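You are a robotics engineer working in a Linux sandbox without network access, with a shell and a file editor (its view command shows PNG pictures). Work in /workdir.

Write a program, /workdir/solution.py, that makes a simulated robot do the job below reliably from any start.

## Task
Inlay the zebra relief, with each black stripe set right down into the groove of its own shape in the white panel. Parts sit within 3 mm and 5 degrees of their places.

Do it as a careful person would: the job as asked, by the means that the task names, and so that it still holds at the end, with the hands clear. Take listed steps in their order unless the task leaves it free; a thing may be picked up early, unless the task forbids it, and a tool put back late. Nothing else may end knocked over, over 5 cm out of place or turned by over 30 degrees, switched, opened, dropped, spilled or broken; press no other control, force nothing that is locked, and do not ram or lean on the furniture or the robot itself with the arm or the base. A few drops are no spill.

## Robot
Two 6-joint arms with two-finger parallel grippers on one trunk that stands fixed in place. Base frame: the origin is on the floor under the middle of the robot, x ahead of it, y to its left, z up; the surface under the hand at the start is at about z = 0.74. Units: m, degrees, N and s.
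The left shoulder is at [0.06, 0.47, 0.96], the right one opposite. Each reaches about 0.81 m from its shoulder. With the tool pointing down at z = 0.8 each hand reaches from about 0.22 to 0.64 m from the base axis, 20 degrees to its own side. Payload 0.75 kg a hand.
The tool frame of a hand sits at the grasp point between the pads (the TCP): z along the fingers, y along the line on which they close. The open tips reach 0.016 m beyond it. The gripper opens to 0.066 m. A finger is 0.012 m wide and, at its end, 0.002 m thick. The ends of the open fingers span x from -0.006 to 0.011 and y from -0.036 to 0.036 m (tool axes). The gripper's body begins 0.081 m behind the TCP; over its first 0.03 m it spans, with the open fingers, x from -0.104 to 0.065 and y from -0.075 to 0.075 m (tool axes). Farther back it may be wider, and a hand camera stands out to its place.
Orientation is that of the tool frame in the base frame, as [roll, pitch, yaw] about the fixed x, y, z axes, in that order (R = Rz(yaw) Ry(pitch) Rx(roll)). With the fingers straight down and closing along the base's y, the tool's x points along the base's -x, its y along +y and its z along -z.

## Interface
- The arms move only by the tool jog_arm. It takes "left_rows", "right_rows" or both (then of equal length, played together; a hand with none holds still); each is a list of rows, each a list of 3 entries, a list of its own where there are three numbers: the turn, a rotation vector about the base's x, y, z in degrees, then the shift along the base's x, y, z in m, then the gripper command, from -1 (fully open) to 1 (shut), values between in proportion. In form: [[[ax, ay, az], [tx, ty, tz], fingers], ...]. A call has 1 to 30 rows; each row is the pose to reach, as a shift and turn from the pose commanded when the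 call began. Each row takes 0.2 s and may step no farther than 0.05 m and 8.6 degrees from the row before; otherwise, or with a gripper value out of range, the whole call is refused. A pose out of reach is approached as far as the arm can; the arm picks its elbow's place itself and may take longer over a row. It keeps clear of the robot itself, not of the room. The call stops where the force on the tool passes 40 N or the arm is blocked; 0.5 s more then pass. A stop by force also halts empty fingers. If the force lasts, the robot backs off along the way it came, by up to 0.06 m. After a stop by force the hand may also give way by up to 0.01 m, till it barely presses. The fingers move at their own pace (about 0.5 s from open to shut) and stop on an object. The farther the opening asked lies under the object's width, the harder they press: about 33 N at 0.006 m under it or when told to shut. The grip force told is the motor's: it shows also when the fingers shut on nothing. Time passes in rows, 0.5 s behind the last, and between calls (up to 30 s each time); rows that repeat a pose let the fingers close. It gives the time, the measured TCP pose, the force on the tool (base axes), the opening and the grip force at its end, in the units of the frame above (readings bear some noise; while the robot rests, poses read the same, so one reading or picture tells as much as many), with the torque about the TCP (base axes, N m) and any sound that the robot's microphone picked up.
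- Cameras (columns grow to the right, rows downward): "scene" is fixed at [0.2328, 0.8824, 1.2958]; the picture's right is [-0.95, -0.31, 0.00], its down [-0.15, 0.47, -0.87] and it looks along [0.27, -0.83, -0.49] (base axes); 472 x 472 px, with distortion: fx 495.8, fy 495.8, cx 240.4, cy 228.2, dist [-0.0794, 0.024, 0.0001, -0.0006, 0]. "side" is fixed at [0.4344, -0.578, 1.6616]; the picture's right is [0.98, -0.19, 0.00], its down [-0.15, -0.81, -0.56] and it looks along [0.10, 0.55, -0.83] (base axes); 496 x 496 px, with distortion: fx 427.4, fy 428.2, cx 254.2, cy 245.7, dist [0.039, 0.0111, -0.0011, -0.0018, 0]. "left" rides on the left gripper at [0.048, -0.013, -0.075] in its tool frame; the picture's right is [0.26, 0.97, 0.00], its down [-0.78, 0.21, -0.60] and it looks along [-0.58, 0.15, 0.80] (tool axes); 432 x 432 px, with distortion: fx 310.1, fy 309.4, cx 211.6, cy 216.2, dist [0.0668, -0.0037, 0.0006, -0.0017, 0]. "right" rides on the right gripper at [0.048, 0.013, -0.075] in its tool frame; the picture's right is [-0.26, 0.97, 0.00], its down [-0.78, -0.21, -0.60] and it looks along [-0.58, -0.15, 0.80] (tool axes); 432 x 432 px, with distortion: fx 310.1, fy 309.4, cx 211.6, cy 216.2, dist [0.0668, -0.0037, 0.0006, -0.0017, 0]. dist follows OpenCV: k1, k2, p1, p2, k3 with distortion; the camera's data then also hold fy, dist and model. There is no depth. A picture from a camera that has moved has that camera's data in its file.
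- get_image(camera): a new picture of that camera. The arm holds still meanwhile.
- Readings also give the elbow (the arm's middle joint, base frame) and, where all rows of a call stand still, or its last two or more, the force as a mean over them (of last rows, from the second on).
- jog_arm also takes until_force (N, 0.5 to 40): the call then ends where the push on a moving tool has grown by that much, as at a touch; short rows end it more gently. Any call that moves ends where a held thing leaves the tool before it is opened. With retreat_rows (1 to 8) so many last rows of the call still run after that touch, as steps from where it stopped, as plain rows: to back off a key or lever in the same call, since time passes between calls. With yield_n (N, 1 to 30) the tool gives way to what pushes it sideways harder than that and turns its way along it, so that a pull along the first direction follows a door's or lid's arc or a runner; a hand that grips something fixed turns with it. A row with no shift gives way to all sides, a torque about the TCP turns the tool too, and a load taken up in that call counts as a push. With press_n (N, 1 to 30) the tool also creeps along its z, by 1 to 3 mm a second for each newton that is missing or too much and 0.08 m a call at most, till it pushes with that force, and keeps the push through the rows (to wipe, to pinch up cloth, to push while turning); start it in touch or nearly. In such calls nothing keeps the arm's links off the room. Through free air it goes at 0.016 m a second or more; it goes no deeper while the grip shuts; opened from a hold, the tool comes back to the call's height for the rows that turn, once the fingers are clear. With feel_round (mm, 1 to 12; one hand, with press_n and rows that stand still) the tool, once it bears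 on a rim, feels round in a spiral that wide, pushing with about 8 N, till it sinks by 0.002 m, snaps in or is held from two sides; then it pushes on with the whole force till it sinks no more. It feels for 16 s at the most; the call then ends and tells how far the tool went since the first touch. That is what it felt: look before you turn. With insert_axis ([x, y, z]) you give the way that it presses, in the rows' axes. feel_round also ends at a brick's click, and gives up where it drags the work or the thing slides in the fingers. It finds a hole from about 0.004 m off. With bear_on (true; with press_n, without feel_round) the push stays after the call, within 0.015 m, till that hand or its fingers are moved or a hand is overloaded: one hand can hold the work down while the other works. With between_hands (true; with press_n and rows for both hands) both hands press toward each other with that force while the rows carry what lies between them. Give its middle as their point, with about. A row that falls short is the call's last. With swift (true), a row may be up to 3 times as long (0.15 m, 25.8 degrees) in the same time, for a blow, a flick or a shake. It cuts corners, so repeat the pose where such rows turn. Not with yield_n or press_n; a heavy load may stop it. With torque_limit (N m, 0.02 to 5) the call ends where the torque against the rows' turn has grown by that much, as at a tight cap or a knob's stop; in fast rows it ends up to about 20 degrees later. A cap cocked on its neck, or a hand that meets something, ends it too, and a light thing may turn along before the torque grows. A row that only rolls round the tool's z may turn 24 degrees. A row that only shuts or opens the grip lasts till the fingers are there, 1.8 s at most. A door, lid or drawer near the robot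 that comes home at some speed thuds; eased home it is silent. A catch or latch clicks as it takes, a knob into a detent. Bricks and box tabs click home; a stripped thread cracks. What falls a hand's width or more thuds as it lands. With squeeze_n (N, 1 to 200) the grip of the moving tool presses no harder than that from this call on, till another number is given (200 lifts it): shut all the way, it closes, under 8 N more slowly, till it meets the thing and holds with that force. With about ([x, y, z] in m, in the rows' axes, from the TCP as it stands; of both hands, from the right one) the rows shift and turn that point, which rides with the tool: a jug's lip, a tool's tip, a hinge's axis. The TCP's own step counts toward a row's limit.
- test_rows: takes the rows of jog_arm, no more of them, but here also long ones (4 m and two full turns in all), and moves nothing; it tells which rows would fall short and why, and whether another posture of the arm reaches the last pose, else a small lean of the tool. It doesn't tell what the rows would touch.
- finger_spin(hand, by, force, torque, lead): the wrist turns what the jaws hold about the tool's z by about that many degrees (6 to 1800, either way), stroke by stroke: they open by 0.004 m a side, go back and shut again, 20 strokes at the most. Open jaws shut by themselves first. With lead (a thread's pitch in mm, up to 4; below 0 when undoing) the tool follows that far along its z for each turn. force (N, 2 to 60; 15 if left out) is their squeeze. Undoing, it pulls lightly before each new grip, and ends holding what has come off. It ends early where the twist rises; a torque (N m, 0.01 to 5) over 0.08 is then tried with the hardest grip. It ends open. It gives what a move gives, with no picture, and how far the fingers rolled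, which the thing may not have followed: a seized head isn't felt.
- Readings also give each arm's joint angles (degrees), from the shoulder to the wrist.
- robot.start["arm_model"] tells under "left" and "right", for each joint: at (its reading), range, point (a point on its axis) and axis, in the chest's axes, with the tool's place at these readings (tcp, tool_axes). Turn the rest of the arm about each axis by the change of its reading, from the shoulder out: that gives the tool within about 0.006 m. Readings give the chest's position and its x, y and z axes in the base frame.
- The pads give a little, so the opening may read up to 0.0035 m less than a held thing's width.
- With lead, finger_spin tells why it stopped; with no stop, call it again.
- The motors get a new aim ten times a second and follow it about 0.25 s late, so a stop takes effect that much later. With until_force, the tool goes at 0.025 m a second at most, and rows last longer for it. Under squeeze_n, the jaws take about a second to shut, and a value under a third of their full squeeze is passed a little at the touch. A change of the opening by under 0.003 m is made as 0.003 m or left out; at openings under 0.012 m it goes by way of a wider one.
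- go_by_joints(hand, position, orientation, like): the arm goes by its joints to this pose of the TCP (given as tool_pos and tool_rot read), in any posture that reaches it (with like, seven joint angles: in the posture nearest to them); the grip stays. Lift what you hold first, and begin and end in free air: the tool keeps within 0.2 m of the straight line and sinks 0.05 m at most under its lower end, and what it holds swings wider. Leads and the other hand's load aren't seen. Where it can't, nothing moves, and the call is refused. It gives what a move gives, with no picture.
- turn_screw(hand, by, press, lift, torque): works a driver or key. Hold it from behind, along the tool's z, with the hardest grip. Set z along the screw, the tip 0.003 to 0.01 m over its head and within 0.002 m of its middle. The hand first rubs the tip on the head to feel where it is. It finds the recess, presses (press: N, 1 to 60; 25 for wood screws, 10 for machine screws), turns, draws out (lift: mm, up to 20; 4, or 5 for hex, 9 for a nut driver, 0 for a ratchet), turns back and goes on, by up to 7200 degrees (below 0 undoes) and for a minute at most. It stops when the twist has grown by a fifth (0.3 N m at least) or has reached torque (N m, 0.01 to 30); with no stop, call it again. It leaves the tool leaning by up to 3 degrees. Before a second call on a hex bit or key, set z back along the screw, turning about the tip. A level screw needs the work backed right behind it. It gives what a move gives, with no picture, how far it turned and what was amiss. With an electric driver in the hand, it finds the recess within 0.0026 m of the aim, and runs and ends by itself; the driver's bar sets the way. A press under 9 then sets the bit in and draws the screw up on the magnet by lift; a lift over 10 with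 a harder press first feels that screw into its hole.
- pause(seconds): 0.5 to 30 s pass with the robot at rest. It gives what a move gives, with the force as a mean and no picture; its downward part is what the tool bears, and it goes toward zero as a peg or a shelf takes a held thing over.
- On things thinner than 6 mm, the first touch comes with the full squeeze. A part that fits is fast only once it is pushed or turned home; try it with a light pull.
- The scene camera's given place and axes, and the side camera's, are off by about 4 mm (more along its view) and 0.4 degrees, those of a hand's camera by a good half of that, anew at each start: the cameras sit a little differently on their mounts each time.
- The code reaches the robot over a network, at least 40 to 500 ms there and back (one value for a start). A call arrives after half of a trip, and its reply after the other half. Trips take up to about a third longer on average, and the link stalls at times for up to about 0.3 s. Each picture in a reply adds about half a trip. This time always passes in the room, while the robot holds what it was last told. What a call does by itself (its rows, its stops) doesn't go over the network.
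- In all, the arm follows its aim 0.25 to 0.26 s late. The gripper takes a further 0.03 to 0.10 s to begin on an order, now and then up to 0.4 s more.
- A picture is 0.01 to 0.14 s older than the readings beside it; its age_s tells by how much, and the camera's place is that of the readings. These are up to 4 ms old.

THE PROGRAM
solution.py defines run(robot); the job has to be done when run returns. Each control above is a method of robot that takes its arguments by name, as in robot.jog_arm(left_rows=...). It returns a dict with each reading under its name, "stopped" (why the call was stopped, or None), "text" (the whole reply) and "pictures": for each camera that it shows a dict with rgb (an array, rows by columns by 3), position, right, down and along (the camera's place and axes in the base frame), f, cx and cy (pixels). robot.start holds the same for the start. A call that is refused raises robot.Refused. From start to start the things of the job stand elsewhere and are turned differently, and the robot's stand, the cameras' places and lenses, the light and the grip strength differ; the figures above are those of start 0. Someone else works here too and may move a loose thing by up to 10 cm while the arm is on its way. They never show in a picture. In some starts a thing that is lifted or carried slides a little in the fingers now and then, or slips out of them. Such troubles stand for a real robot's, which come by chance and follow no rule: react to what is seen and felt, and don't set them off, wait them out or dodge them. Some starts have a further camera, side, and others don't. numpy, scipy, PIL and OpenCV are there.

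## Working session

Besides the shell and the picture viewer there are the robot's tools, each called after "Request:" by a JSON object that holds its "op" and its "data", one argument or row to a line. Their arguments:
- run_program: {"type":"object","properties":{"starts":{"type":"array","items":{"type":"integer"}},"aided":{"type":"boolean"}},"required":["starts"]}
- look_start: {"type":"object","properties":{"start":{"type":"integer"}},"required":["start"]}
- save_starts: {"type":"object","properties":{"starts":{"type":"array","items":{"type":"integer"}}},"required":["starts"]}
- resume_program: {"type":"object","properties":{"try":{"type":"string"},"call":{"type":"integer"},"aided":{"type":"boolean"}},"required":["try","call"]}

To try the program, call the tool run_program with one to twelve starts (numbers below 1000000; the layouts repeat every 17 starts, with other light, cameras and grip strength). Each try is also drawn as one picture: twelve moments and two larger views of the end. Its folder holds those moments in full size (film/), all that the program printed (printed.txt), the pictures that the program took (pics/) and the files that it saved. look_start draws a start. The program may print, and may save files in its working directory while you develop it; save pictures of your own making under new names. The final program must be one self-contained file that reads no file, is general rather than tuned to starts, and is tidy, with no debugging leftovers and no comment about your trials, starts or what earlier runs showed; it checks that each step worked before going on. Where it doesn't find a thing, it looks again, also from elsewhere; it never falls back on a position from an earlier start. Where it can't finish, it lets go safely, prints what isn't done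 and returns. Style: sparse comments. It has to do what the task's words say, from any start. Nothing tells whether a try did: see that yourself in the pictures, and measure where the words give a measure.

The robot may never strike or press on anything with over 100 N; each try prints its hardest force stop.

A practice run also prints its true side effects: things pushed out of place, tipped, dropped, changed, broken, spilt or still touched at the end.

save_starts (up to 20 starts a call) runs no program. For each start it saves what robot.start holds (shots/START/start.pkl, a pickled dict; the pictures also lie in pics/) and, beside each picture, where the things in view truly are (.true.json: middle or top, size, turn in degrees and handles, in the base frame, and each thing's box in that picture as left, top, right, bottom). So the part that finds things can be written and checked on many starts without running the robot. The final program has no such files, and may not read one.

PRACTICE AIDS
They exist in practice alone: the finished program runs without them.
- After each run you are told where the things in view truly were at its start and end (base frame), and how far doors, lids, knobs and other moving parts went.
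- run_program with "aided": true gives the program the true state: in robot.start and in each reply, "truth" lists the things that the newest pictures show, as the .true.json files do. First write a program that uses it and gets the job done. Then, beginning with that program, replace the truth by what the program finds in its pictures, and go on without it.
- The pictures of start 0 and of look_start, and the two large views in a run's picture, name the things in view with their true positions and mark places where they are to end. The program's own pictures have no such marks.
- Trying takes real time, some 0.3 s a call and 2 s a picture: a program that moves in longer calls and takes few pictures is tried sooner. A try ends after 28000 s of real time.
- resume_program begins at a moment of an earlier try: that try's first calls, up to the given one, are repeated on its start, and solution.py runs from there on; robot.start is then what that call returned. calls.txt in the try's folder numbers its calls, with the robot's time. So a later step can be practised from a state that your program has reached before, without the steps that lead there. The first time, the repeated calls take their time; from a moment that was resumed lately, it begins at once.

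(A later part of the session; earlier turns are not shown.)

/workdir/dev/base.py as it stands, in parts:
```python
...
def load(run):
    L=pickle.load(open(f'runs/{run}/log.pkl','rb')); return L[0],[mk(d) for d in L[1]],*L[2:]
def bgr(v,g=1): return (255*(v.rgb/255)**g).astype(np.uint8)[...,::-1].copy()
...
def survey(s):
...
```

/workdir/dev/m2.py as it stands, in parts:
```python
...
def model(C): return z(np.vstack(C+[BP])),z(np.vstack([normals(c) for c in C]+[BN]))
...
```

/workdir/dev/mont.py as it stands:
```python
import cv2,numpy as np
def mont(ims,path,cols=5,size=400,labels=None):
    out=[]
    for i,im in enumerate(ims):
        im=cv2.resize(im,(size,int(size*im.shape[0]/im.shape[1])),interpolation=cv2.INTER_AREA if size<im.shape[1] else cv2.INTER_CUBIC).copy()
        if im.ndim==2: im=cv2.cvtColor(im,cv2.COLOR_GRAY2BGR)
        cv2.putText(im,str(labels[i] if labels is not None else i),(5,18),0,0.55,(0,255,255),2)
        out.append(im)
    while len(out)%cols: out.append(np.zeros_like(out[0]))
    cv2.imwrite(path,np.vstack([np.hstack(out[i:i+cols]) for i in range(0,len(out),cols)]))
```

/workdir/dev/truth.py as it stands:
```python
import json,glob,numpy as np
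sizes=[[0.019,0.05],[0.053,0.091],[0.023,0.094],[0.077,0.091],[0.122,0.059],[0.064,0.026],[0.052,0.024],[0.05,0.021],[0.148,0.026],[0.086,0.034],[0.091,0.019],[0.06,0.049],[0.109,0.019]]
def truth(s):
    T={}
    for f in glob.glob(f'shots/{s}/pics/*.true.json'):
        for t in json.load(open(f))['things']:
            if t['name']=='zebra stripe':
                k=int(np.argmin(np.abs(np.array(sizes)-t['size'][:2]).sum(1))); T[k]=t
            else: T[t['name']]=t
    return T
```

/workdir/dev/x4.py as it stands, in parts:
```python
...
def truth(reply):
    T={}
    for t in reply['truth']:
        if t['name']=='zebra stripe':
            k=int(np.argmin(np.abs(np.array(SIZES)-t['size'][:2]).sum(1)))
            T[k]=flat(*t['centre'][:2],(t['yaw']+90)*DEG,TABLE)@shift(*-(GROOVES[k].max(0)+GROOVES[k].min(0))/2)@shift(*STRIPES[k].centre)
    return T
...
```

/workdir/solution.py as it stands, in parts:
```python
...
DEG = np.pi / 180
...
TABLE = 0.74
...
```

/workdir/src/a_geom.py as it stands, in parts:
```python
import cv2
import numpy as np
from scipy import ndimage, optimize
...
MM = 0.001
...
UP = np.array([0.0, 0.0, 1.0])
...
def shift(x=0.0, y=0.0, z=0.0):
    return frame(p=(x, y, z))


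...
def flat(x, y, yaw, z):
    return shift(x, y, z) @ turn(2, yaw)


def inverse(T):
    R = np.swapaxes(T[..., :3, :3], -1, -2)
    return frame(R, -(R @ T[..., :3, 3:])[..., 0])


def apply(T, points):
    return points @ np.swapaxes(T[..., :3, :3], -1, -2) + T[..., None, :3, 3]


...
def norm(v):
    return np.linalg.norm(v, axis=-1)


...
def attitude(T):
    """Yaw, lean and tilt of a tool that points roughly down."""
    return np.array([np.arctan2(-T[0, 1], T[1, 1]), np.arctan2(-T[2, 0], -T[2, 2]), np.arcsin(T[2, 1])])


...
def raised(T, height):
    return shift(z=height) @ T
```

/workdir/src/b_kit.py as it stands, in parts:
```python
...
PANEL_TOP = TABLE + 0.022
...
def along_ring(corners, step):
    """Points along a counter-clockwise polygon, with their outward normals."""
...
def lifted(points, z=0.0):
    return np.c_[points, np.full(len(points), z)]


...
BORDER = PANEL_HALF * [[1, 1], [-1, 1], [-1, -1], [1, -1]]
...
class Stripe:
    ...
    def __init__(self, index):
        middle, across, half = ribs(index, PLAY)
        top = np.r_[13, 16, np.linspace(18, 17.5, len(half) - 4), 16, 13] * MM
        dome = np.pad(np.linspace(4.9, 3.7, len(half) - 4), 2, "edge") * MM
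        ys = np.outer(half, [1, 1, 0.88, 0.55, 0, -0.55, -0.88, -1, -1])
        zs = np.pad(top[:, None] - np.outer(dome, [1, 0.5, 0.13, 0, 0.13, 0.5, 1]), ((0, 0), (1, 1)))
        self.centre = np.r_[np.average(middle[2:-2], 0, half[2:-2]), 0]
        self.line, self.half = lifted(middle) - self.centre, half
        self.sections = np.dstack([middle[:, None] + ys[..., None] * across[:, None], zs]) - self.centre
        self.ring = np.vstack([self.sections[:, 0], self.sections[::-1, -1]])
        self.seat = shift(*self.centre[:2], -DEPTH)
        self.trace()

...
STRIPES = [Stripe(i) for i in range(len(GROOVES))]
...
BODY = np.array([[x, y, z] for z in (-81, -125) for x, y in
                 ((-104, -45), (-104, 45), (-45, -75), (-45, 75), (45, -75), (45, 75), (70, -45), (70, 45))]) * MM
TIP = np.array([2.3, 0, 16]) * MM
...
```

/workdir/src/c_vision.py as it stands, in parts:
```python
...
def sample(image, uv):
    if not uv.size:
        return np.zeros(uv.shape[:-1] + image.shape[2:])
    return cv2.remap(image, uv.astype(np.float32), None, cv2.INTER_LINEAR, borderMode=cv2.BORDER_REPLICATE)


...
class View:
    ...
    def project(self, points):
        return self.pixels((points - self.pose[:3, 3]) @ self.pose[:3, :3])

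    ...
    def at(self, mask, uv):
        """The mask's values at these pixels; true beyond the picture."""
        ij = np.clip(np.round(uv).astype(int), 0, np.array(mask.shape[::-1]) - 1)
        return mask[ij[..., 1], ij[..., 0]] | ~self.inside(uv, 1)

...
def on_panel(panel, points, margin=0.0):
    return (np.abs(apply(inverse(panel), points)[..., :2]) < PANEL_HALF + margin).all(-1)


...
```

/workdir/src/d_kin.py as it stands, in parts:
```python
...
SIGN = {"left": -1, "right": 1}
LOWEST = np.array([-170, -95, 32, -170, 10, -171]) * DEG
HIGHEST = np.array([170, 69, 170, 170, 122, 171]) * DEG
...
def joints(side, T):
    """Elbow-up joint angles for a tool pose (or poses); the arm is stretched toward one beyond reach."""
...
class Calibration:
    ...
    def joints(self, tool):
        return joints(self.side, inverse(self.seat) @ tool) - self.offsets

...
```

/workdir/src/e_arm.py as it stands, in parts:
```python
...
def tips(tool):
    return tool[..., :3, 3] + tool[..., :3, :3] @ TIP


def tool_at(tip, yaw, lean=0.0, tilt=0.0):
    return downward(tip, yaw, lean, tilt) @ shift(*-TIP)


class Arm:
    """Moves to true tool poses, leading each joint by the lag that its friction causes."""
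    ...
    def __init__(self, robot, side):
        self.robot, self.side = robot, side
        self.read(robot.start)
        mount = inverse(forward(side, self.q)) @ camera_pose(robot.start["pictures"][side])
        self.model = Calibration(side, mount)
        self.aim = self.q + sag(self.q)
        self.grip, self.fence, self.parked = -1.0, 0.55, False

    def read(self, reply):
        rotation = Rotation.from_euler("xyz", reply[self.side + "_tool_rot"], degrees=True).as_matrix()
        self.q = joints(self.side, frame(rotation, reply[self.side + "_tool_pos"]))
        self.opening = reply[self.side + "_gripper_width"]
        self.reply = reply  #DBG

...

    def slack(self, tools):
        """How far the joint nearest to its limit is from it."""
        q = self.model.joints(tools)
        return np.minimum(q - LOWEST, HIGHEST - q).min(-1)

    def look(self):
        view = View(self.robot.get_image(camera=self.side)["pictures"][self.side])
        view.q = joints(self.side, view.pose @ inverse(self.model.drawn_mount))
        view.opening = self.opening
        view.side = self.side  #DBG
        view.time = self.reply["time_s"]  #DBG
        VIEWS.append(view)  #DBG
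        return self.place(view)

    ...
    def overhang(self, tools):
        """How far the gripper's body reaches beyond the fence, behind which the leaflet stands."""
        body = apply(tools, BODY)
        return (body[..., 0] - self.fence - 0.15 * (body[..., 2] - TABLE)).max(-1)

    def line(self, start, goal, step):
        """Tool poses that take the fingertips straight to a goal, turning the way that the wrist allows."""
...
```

View /workdir/view/t.png

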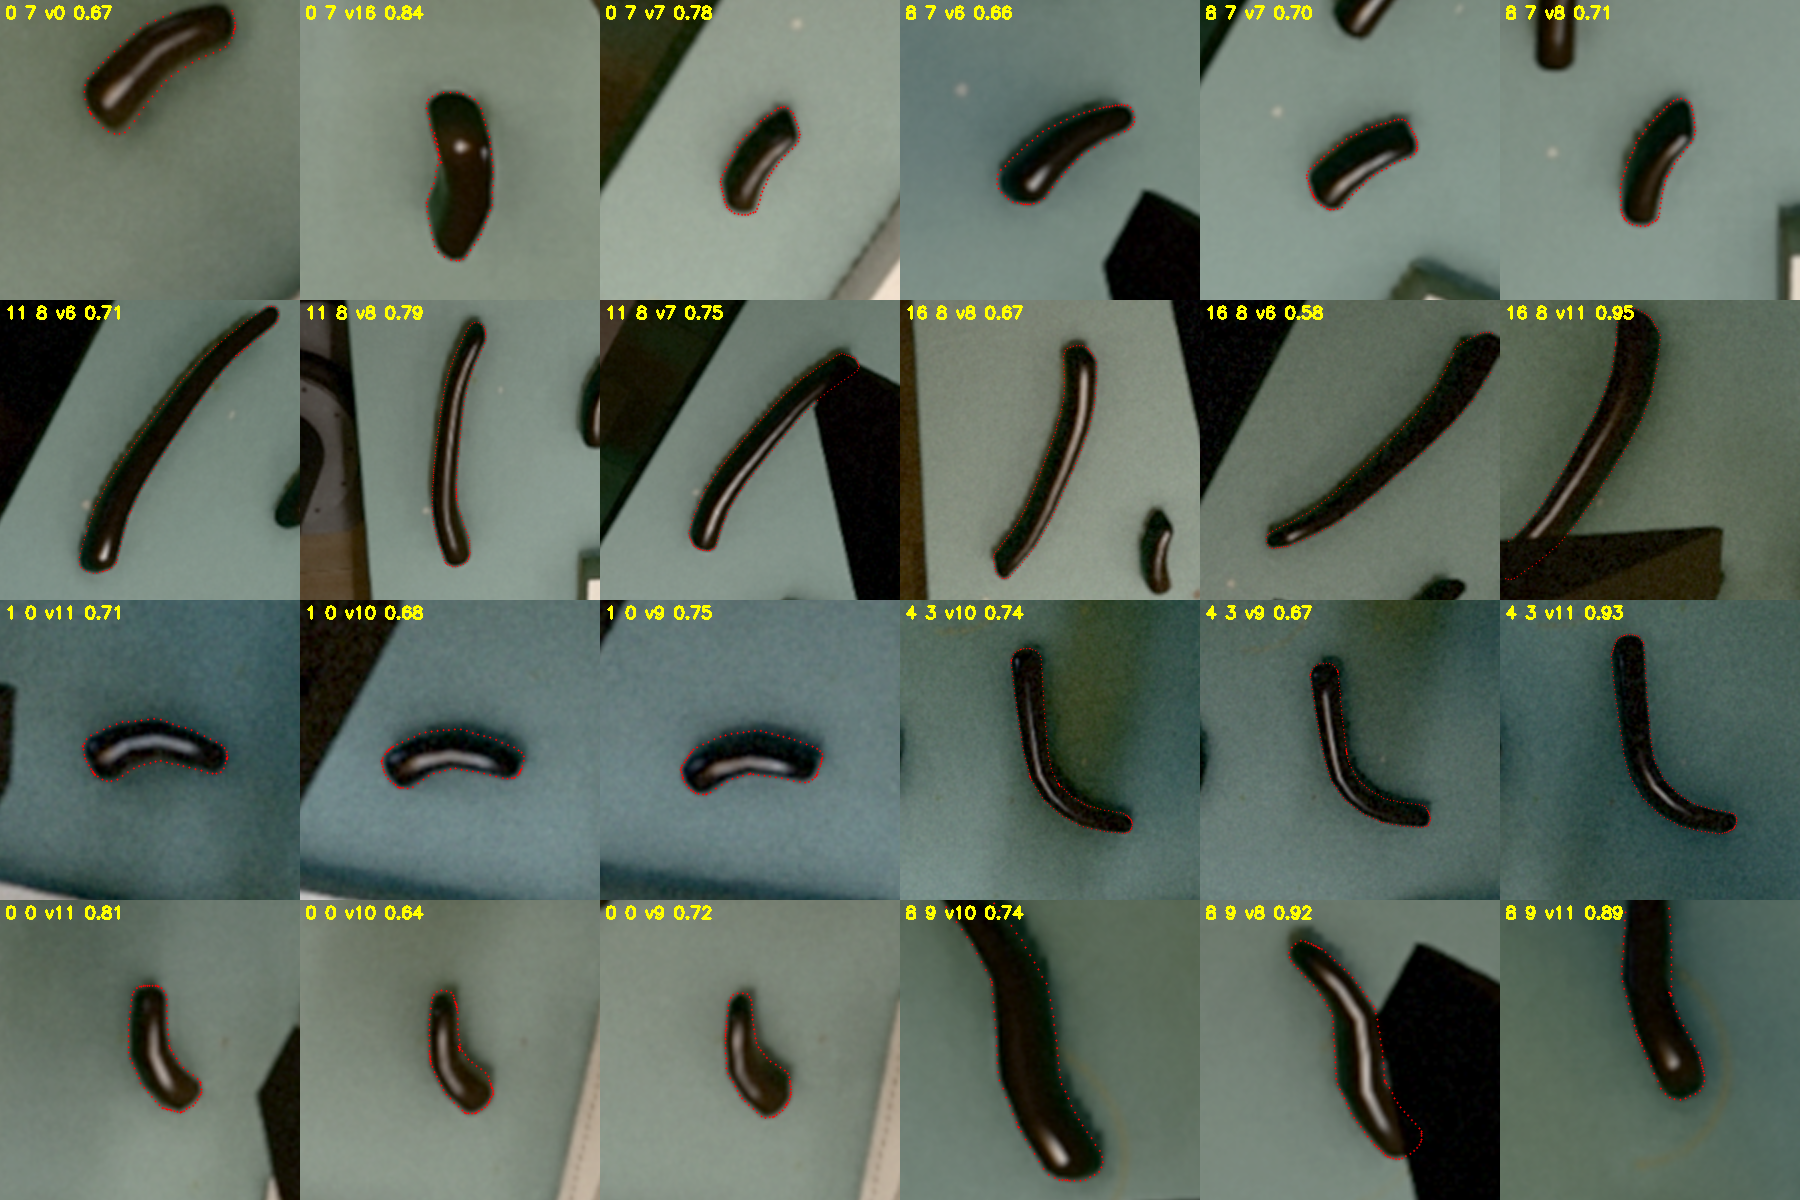

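```bash
cd /workdir; cat > /tmp/a.py <<'E'
import sys; sys.path.insert(0,'dev')
from base import *
ims=[]
for s in (3,15):
    st=pickle.load(open(f'shots/{s}/start.pkl','rb')); t=truth(s)['zebra leaflet']; print(t)
    for c in('scene','side'):
        v=View(st['pictures'][c]); im=cv2.resize(bgr(v,.7),None,fx=1.8,fy=1.8); x0=t['centre'][0]-t['size'][1]/2
        for y in (t['centre'][1]-.21,t['centre'][1]+.21):
            for sl,col in((.15,(0,0,255)),(.4,(0,255,0)),(.65,(255,0,0))):
                p=v.project(np.array([[x0,y,.74],[x0+sl*.265,y,1.005]]))*1.8; cv2.line(im,*map(tuple,p.astype(int)),col,1)
        ims.append(im)
mont(ims,'view/t.png',2,750)
E
python /tmp/a.py
```

```text
{'name': 'zebra leaflet', 'centre': [0.727, 0.117, 0.873], 'size': [0.42, 0.193, 0.265], 'yaw': -90.0, 'tilt': 0, 'foot_top_z': [0.74, 1.005], 'box': [-19, 236, 205, 446]}
{'name': 'zebra leaflet', 'centre': [0.728, 0.102, 0.873], 'size': [0.42, 0.193, 0.265], 'yaw': -91.0, 'tilt': 0, 'foot_top_z': [0.74, 1.005], 'box': [-19, 219, 196, 446]}
```

View /workdir/view/t.png

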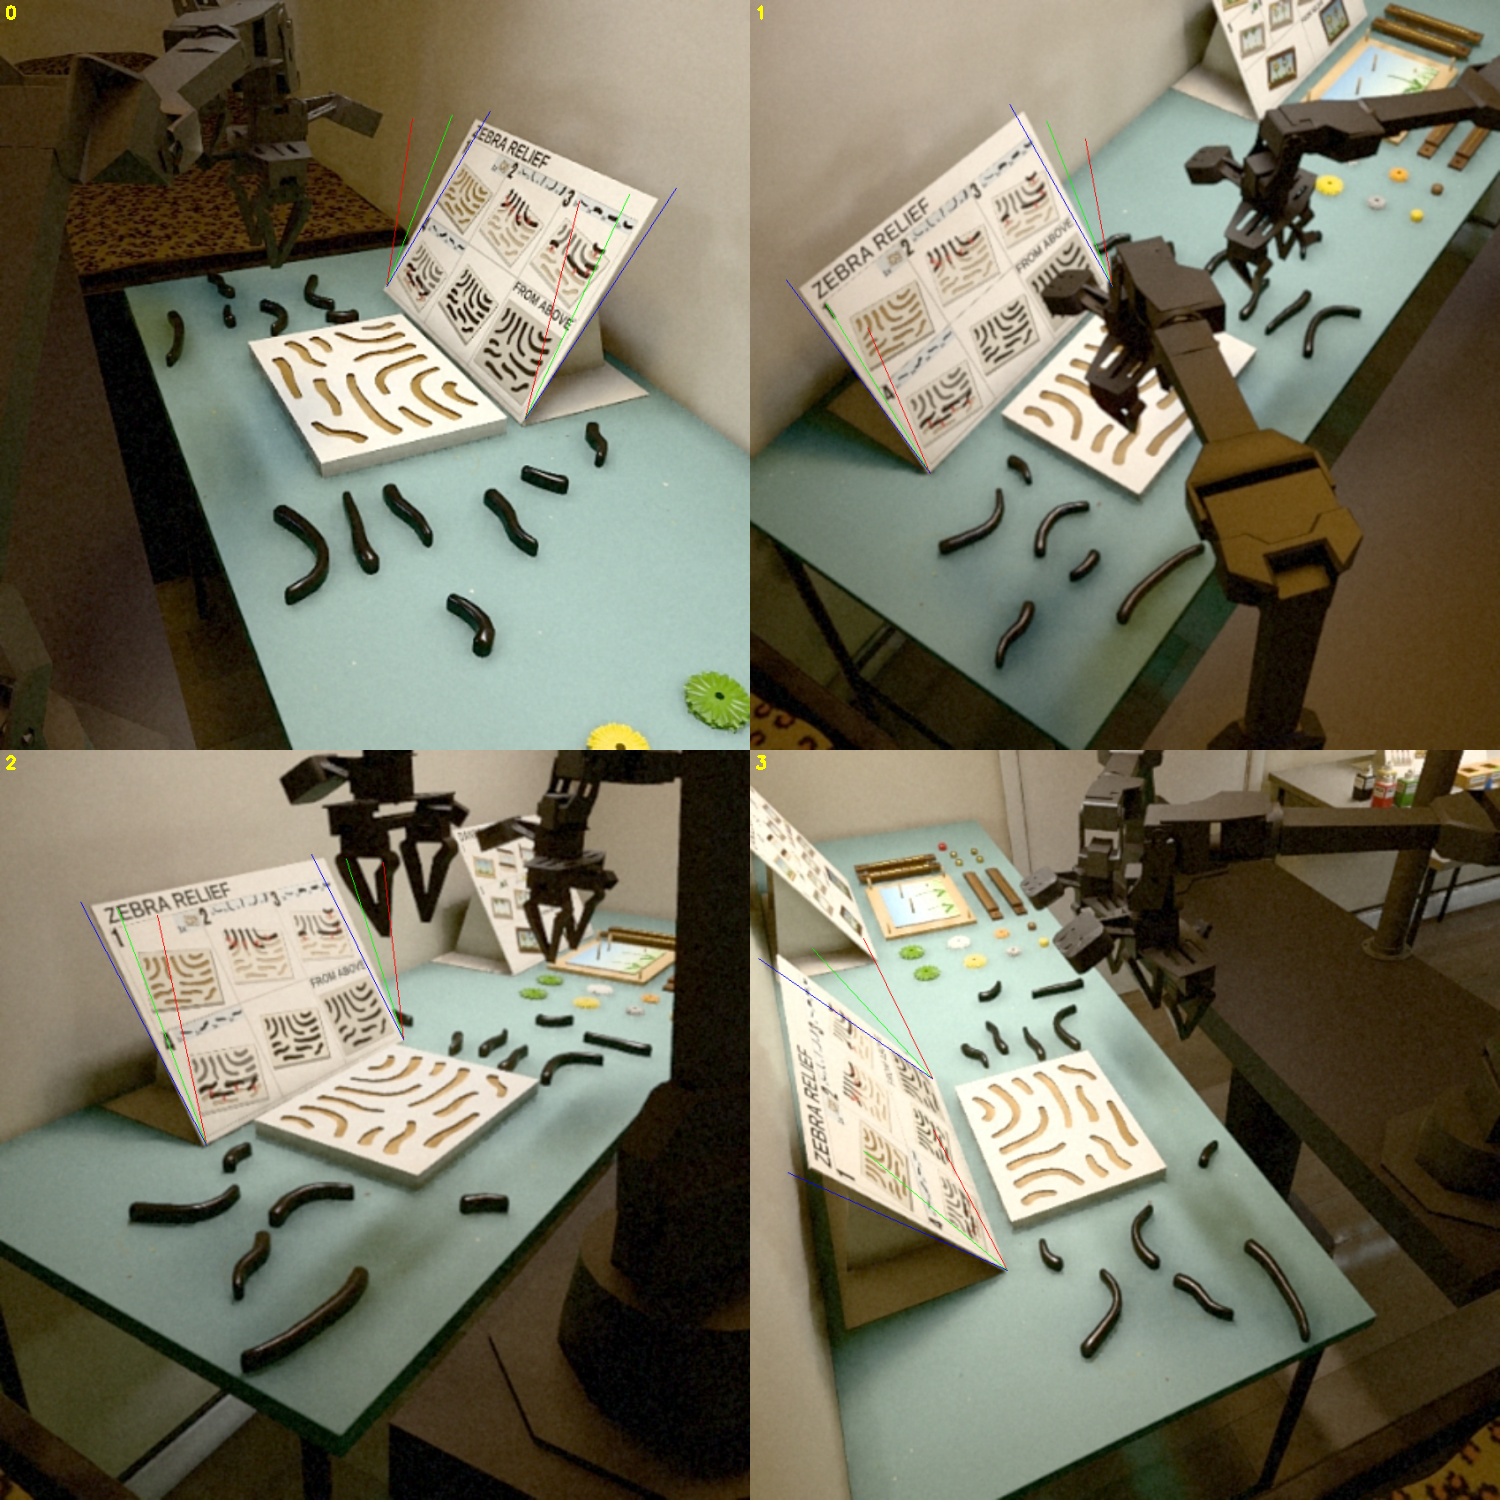

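```bash
cd /workdir; sed -i 's/self.fence - 0.15 \* (body/self.fence - 0.5 * (body/' src/e_arm.py; cat > /tmp/a.py <<'E'
import sys; sys.path.insert(0,'dev')
from base import *
tot=0;W=1e-9
for s in (1,4,3,15,8):
    P,V,_=survey(s); t=truth(s)['zebra leaflet']; D=P@inverse(shift(*truth(s)['grooved panel']['centre'][:2],PANEL_TOP))
    h,y=np.meshgrid(np.arange(.305,0,-.0003),np.arange(.21,-.21,-.0003),indexing='ij')
    L=D@flat(*t['centre'][:2],(t['yaw']+90)*DEG,TABLE); pts=apply(L,np.stack([-.0965+h*.5,y,h*.866],-1))
    if s!=1: continue
    st=pickle.load(open(f'shots/{s}/start.pkl','rb'))
    best=np.zeros(h.shape); im=np.zeros(h.shape+(3,))
    for v in V+[View(st['pictures']['scene'])]:
        uv=v.project(pts); r=v.pose[:3,3]-pts; w=~v.at(v.hand,uv)*np.maximum(r@[-.866,0,.5],0)/norm(r)**3*((pts-v.pose[:3,3])@v.pose[:3,2]>.05)
        m=w>best; im[m]=sample(v.rgb,uv)[m]; best[m]=w[m]
    cv2.imwrite('view/t.png',im[...,::-1])
E
python /tmp/a.py
```

```text
[ WARN:0@4.452] global loadsave.cpp:1063 imwrite_ Unsupported depth image for selected encoder is fallbacked to CV_8U.
```

View /workdir/view/t.png

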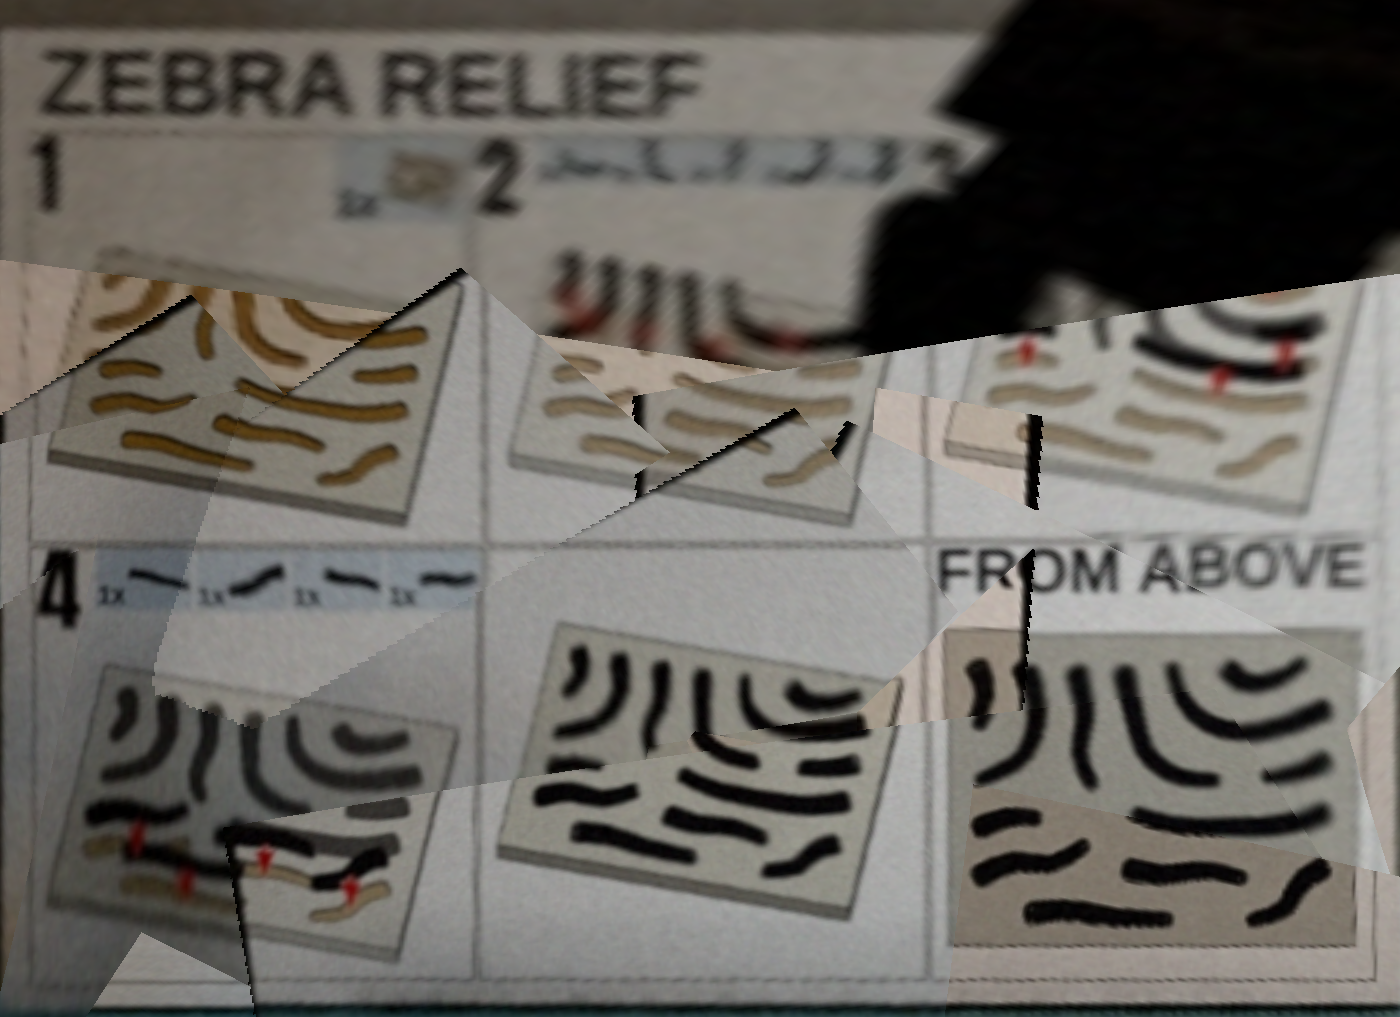

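```bash
cd /workdir; python - <<'E'
s=open('src/e_arm.py').read()
old=s[s.index('    def slack(self'):s.index('    def look(self)')]
new='''    def strain(self, tools):
        """The cost of tool poses: it grows toward the joints' limits, most as the arm comes straight."""
        q = self.model.joints(tools)
        low, high = ((margin / DEG - 2) for margin in (q - LOWEST, HIGHEST - q))
        cost = np.maximum(1 - low / [15, 15, 32, 15, 15, 15], 0) ** 2 @ [2, 2, 6, 2, 3, 2]
        cost += 2 * (np.maximum(1 - high / 15, 0) ** 2).sum(-1)
        return np.where(np.minimum(low, high).min(-1) > 0, cost, np.inf)

'''
s=s.replace(old,new)
s=s.replace('''        body = apply(tools, BODY)
        return (body[..., 0] - self.fence - 0.5 * (body[..., 2] - TABLE)).max(-1)
''','''        body = apply(tools, BODY) - self.fence
        return np.minimum(body[..., 0] - 0.5 * body[..., 2], 0.29 - np.abs(body[..., 1])).max(-1)
''')
s=s.replace('self.grip, self.fence, self.parked = -1.0, 0.55, False','self.grip, self.fence, self.parked = -1.0, np.array([0.55, 0.0, TABLE]), False')
open('src/e_arm.py','w').write(s)
E
cat > src/f_plan.py <<'E'


# ---------------------------------------------------------------- planning

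Job = namedtuple("Job", "cost index arm hold width rest")


class Grasps:
    """Ways to hold a stripe: tool poses in its frame, with its widths there and their costs."""

    def __init__(self, stripe, tilts):
        line, half = stripe.line[2:-2], stripe.half[2:-2]
        choices = np.meshgrid(np.arange(len(line) - 1), [0, np.pi], np.arange(-30, 43, 6) * DEG, np.array(tilts) * DEG)
        segment, flip, lean, tilt = (choice.ravel() for choice in choices)
        middle, along = (line[1:] + line[:-1])[segment] / 2, np.diff(line, axis=0)[segment]
        tip = middle + np.outer(7 + 5 * np.abs(np.sin(lean)) + 5 * np.abs(np.sin(tilt)), UP * MM)
        self.holds = tool_at(tip, np.arctan2(along[:, 1], along[:, 0]) + flip, lean, tilt)
        self.widths = (half[1:] + half[:-1])[segment]
        self.costs = (norm(middle) / (25 * MM)) ** 2 + (lean / (25 * DEG)) ** 2 + (tilt / (7 * DEG)) ** 2


LEVEL_GRASPS = [Grasps(stripe, [0]) for stripe in STRIPES]
ALL_GRASPS = [Grasps(stripe, [0, -8, 8, -16, 16, -24, 24]) for stripe in STRIPES]


def room(tools, widths, obstacles):
    """The gap between the nearest obstacle and fingers that are shut to these widths."""
    x, y, z = np.moveaxis(apply(inverse(tools), obstacles) - TIP, -1, 0)
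    beside = np.abs(y) - np.asarray(widths)[..., None] / 2 - 2.2 * MM + 0.43 * z
    return np.maximum.reduce([np.abs(x) - 6 * MM + 0.25 * z, beside, 3 * z]).min(-1, initial=0.05)


class Layout:
    """Where the panel and the stripes lie, and what can be done with them."""

    def __init__(self):
        self.panel = None
        self.places, self.inlaid = {}, set()

    def seat(self, index):
        return self.panel @ STRIPES[index].seat

    def poses(self, without=None):
        poses = {**self.places, **{index: self.seat(index) for index in self.inlaid}}
        return {index: pose for index, pose in poses.items() if index != without}

    def obstacles(self, without=None):
        """Points along the upper edges of the panel and the stripes."""
        edges = [apply(pose, STRIPES[index].rim) for index, pose in self.poses(without).items()]
        return np.vstack([apply(self.panel, lifted(along_ring(BORDER, 6 * MM)[0])), *edges])

    def effort(self, arm, tools, widths, obstacles):
        """The cost of bringing the fingers to these poses."""
        body = apply(tools, BODY)
        ground = np.where(on_panel(self.panel, body, 0.06), PANEL_TOP + 13 * MM, TABLE + 18 * MM)
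        headroom = (body[..., 2] - ground).min(-1)
        cost = arm.strain(raised(tools, 0.03)) + (np.maximum(arm.overhang(tools), 0) / (25 * MM)) ** 2
        cost += np.where(headroom > 3 * MM, 3 * np.maximum(1 - headroom / (20 * MM), 0) ** 2, np.inf)
        free = np.isfinite(cost)
        if free.any() and len(obstacles):
            near = cKDTree(tips(tools[free])).query(obstacles)[0] < 0.05
            gap = room(tools[free], np.broadcast_to(widths, free.shape)[free], obstacles[near])
            cost[free] += np.where(gap > 1 * MM, 8 * np.maximum(1 - gap / (14 * MM), 0) ** 2, np.inf)
        return cost

    def inlay_costs(self, arm, index):
        grasps = LEVEL_GRASPS[index]
        return 2 * grasps.costs + self.effort(arm, self.seat(index) @ grasps.holds, grasps.widths, self.obstacles(index))
E
python - <<'E'
s=open('/workdir/src/a_geom.py').read()
s=s.replace('import cv2\n','from collections import namedtuple\n\nimport cv2\n',1)
open('/workdir/src/a_geom.py','w').write(s)
s=open('/workdir/src/b_kit.py').read()
s=s.replace('''        self.seat = shift''','''        self.rim = lifted(along_ring(self.ring[:, :2], 4 * MM)[0], 15 * MM)
        self.seat = shift''')
open('/workdir/src/b_kit.py','w').write(s)
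E
cat > dev/pl1.py <<'E'
from base import *
class R: start=pickle.load(open('shots/0/start.pkl','rb'))
A={s:Arm(R,s) for s in SIGN}; L=Layout()
for y in (.055,.105):
  for x in (.49,.46,.44,.42,.41,.40,.38):
    L.panel=shift(x,y,PANEL_TOP); o=''
    for k in range(13):
        L.inlaid=set(range(k)); b=[]
        for s,a in A.items():
            a.fence=np.array([max(x,.442)+.125,y,TABLE]); c=L.inlay_costs(a,k); i=c.argmin(); b.append((c[i],s[0],attitude(LEVEL_GRASPS[k].holds[i])[1]/DEG))
        c,s,l=min(b); o+=f' {k}:{c:4.1f}{s}{l:3.0f}'
    print(x,y,o)
E
python dev/pl1.py
```

```text
0.49 0.055  0: 0.6l-12 1: 0.7l 12 2: 1.0l-12 3: 4.4l-30 4: 6.9r 36 5: 8.2r 36 6: 3.9r-24 7: 0.0l  0 8: 1.7r-18 9: 0.2l  6 10: 0.4l -6 11: 0.2r  0 12: 0.0l  0
0.46 0.055  0: 0.2l -6 1: 0.4l  6 2: 0.5l -6 3: 2.5l-18 4: 4.4r-30 5: 6.0r 30 6: 1.8r-18 7: 0.0l  0 8: 0.9r-12 9: 0.2l -6 10: 0.2l -6 11: 0.1r  0 12: 0.0l  0
0.44 0.055  0: 0.1l  0 1: 0.2l  0 2: 0.2l -6 3: 1.5l-12 4: 3.3r-24 5: 5.1r 30 6: 0.8r-12 7: 0.0l  0 8: 0.6r-12 9: 0.2l  6 10: 0.1l  0 11: 0.1r  0 12: 0.0l  0
0.42 0.055  0: 0.0l  0 1: 0.2l  0 2: 0.1l  0 3: 0.9l -6 4: 2.4r-18 5: 3.9r-24 6: 0.3r -6 7: 0.0l  0 8: 0.3r -6 9: 0.2l -6 10: 0.1l  0 11: 0.1r  0 12: 0.0l  0
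0.41 0.055  0: 0.0l  0 1: 0.2l  0 2: 0.1l  0 3: 0.6l -6 4: 2.0r-18 5: 3.5r-24 6: 0.2r -6 7: 0.0l  0 8: 0.2r -6 9: 0.2l  6 10: 0.1l  0 11: 0.1r  0 12: 0.0l  0
0.4 0.055  0: 0.0l  0 1: 0.2l  0 2: 0.1l  0 3: 0.5l -6 4: 1.7r-18 5: 3.0r-18 6: 0.1r  0 7: 0.0l  0 8: 0.2r -6 9: 0.2l  6 10: 0.1l  0 11: 0.1r  0 12: 0.0l  0
0.38 0.055  0: 0.0l  0 1: 0.2l  0 2: 0.1l  0 3: 0.3l  0 4: 1.1r-12 5: 2.3r-18 6: 0.0r  0 7: 0.0l  0 8: 0.1r  0 9: 0.2l -6 10: 0.1l  0 11: 0.1r  0 12: 0.0l  0
0.49 0.105  0: 0.2l -6 1: 0.4l  6 2: 0.3l -6 3: 1.5l-12 4: 4.5l-30 5: 8.7l 36 6: 3.2l-30 7: 0.0l  0 8: 0.8l-12 9: 0.2l  6 10: 0.1l  0 11: 0.6l-12 12: 0.0l  0
0.46 0.105  0: 0.0l  0 1: 0.2l  0 2: 0.1l  0 3: 0.6l -6 4: 2.7l-24 5: 4.9l-30 6: 2.0l-24 7: 0.0l  0 8: 0.4l -6 9: 0.2l -6 10: 0.1l  0 11: 0.3l -6 12: 0.0l  0
0.44 0.105  0: 0.0l  0 1: 0.2l  0 2: 0.1l  0 3: 0.4l  0 4: 1.9l-18 5: 3.6l-24 6: 1.4l-18 7: 0.0l  0 8: 0.3l -6 9: 0.2l  6 10: 0.1l  0 11: 0.2l -6 12: 0.0l  0
0.42 0.105  0: 0.0l  0 1: 0.2l  0 2: 0.1l  0 3: 0.3l  0 4: 1.4l-12 5: 2.5l-24 6: 1.0l-12 7: 0.0l  0 8: 0.2l  0 9: 0.2l -6 10: 0.1l  0 11: 0.1l  0 12: 0.0l  0
0.41 0.105  0: 0.0l  0 1: 0.2l  0 2: 0.1l  0 3: 0.3l  0 4: 1.1l-12 5: 2.0l-18 6: 0.8l-12 7: 0.0l  0 8: 0.1l  0 9: 0.2l  6 10: 0.1l  0 11: 0.1l  0 12: 0.0l  0
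0.4 0.105  0: 0.0l  0 1: 0.2l  0 2: 0.1l  0 3: 0.3l  0 4: 1.0l-12 5: 1.5l-18 6: 0.7l-12 7: 0.0l  0 8: 0.1l  0 9: 0.2l  6 10: 0.1l  0 11: 0.1l  0 12: 0.0l  0
0.38 0.105  0: 0.0l  0 1: 0.2l  0 2: 0.1l  0 3: 0.3l  0 4: 0.7l -6 5: 1.2l-12 6: 0.5l 12 7: 0.0l  0 8: 0.1l  0 9: 0.2l -6 10: 0.1l  0 11: 0.1l  0 12: 0.0l  0
```

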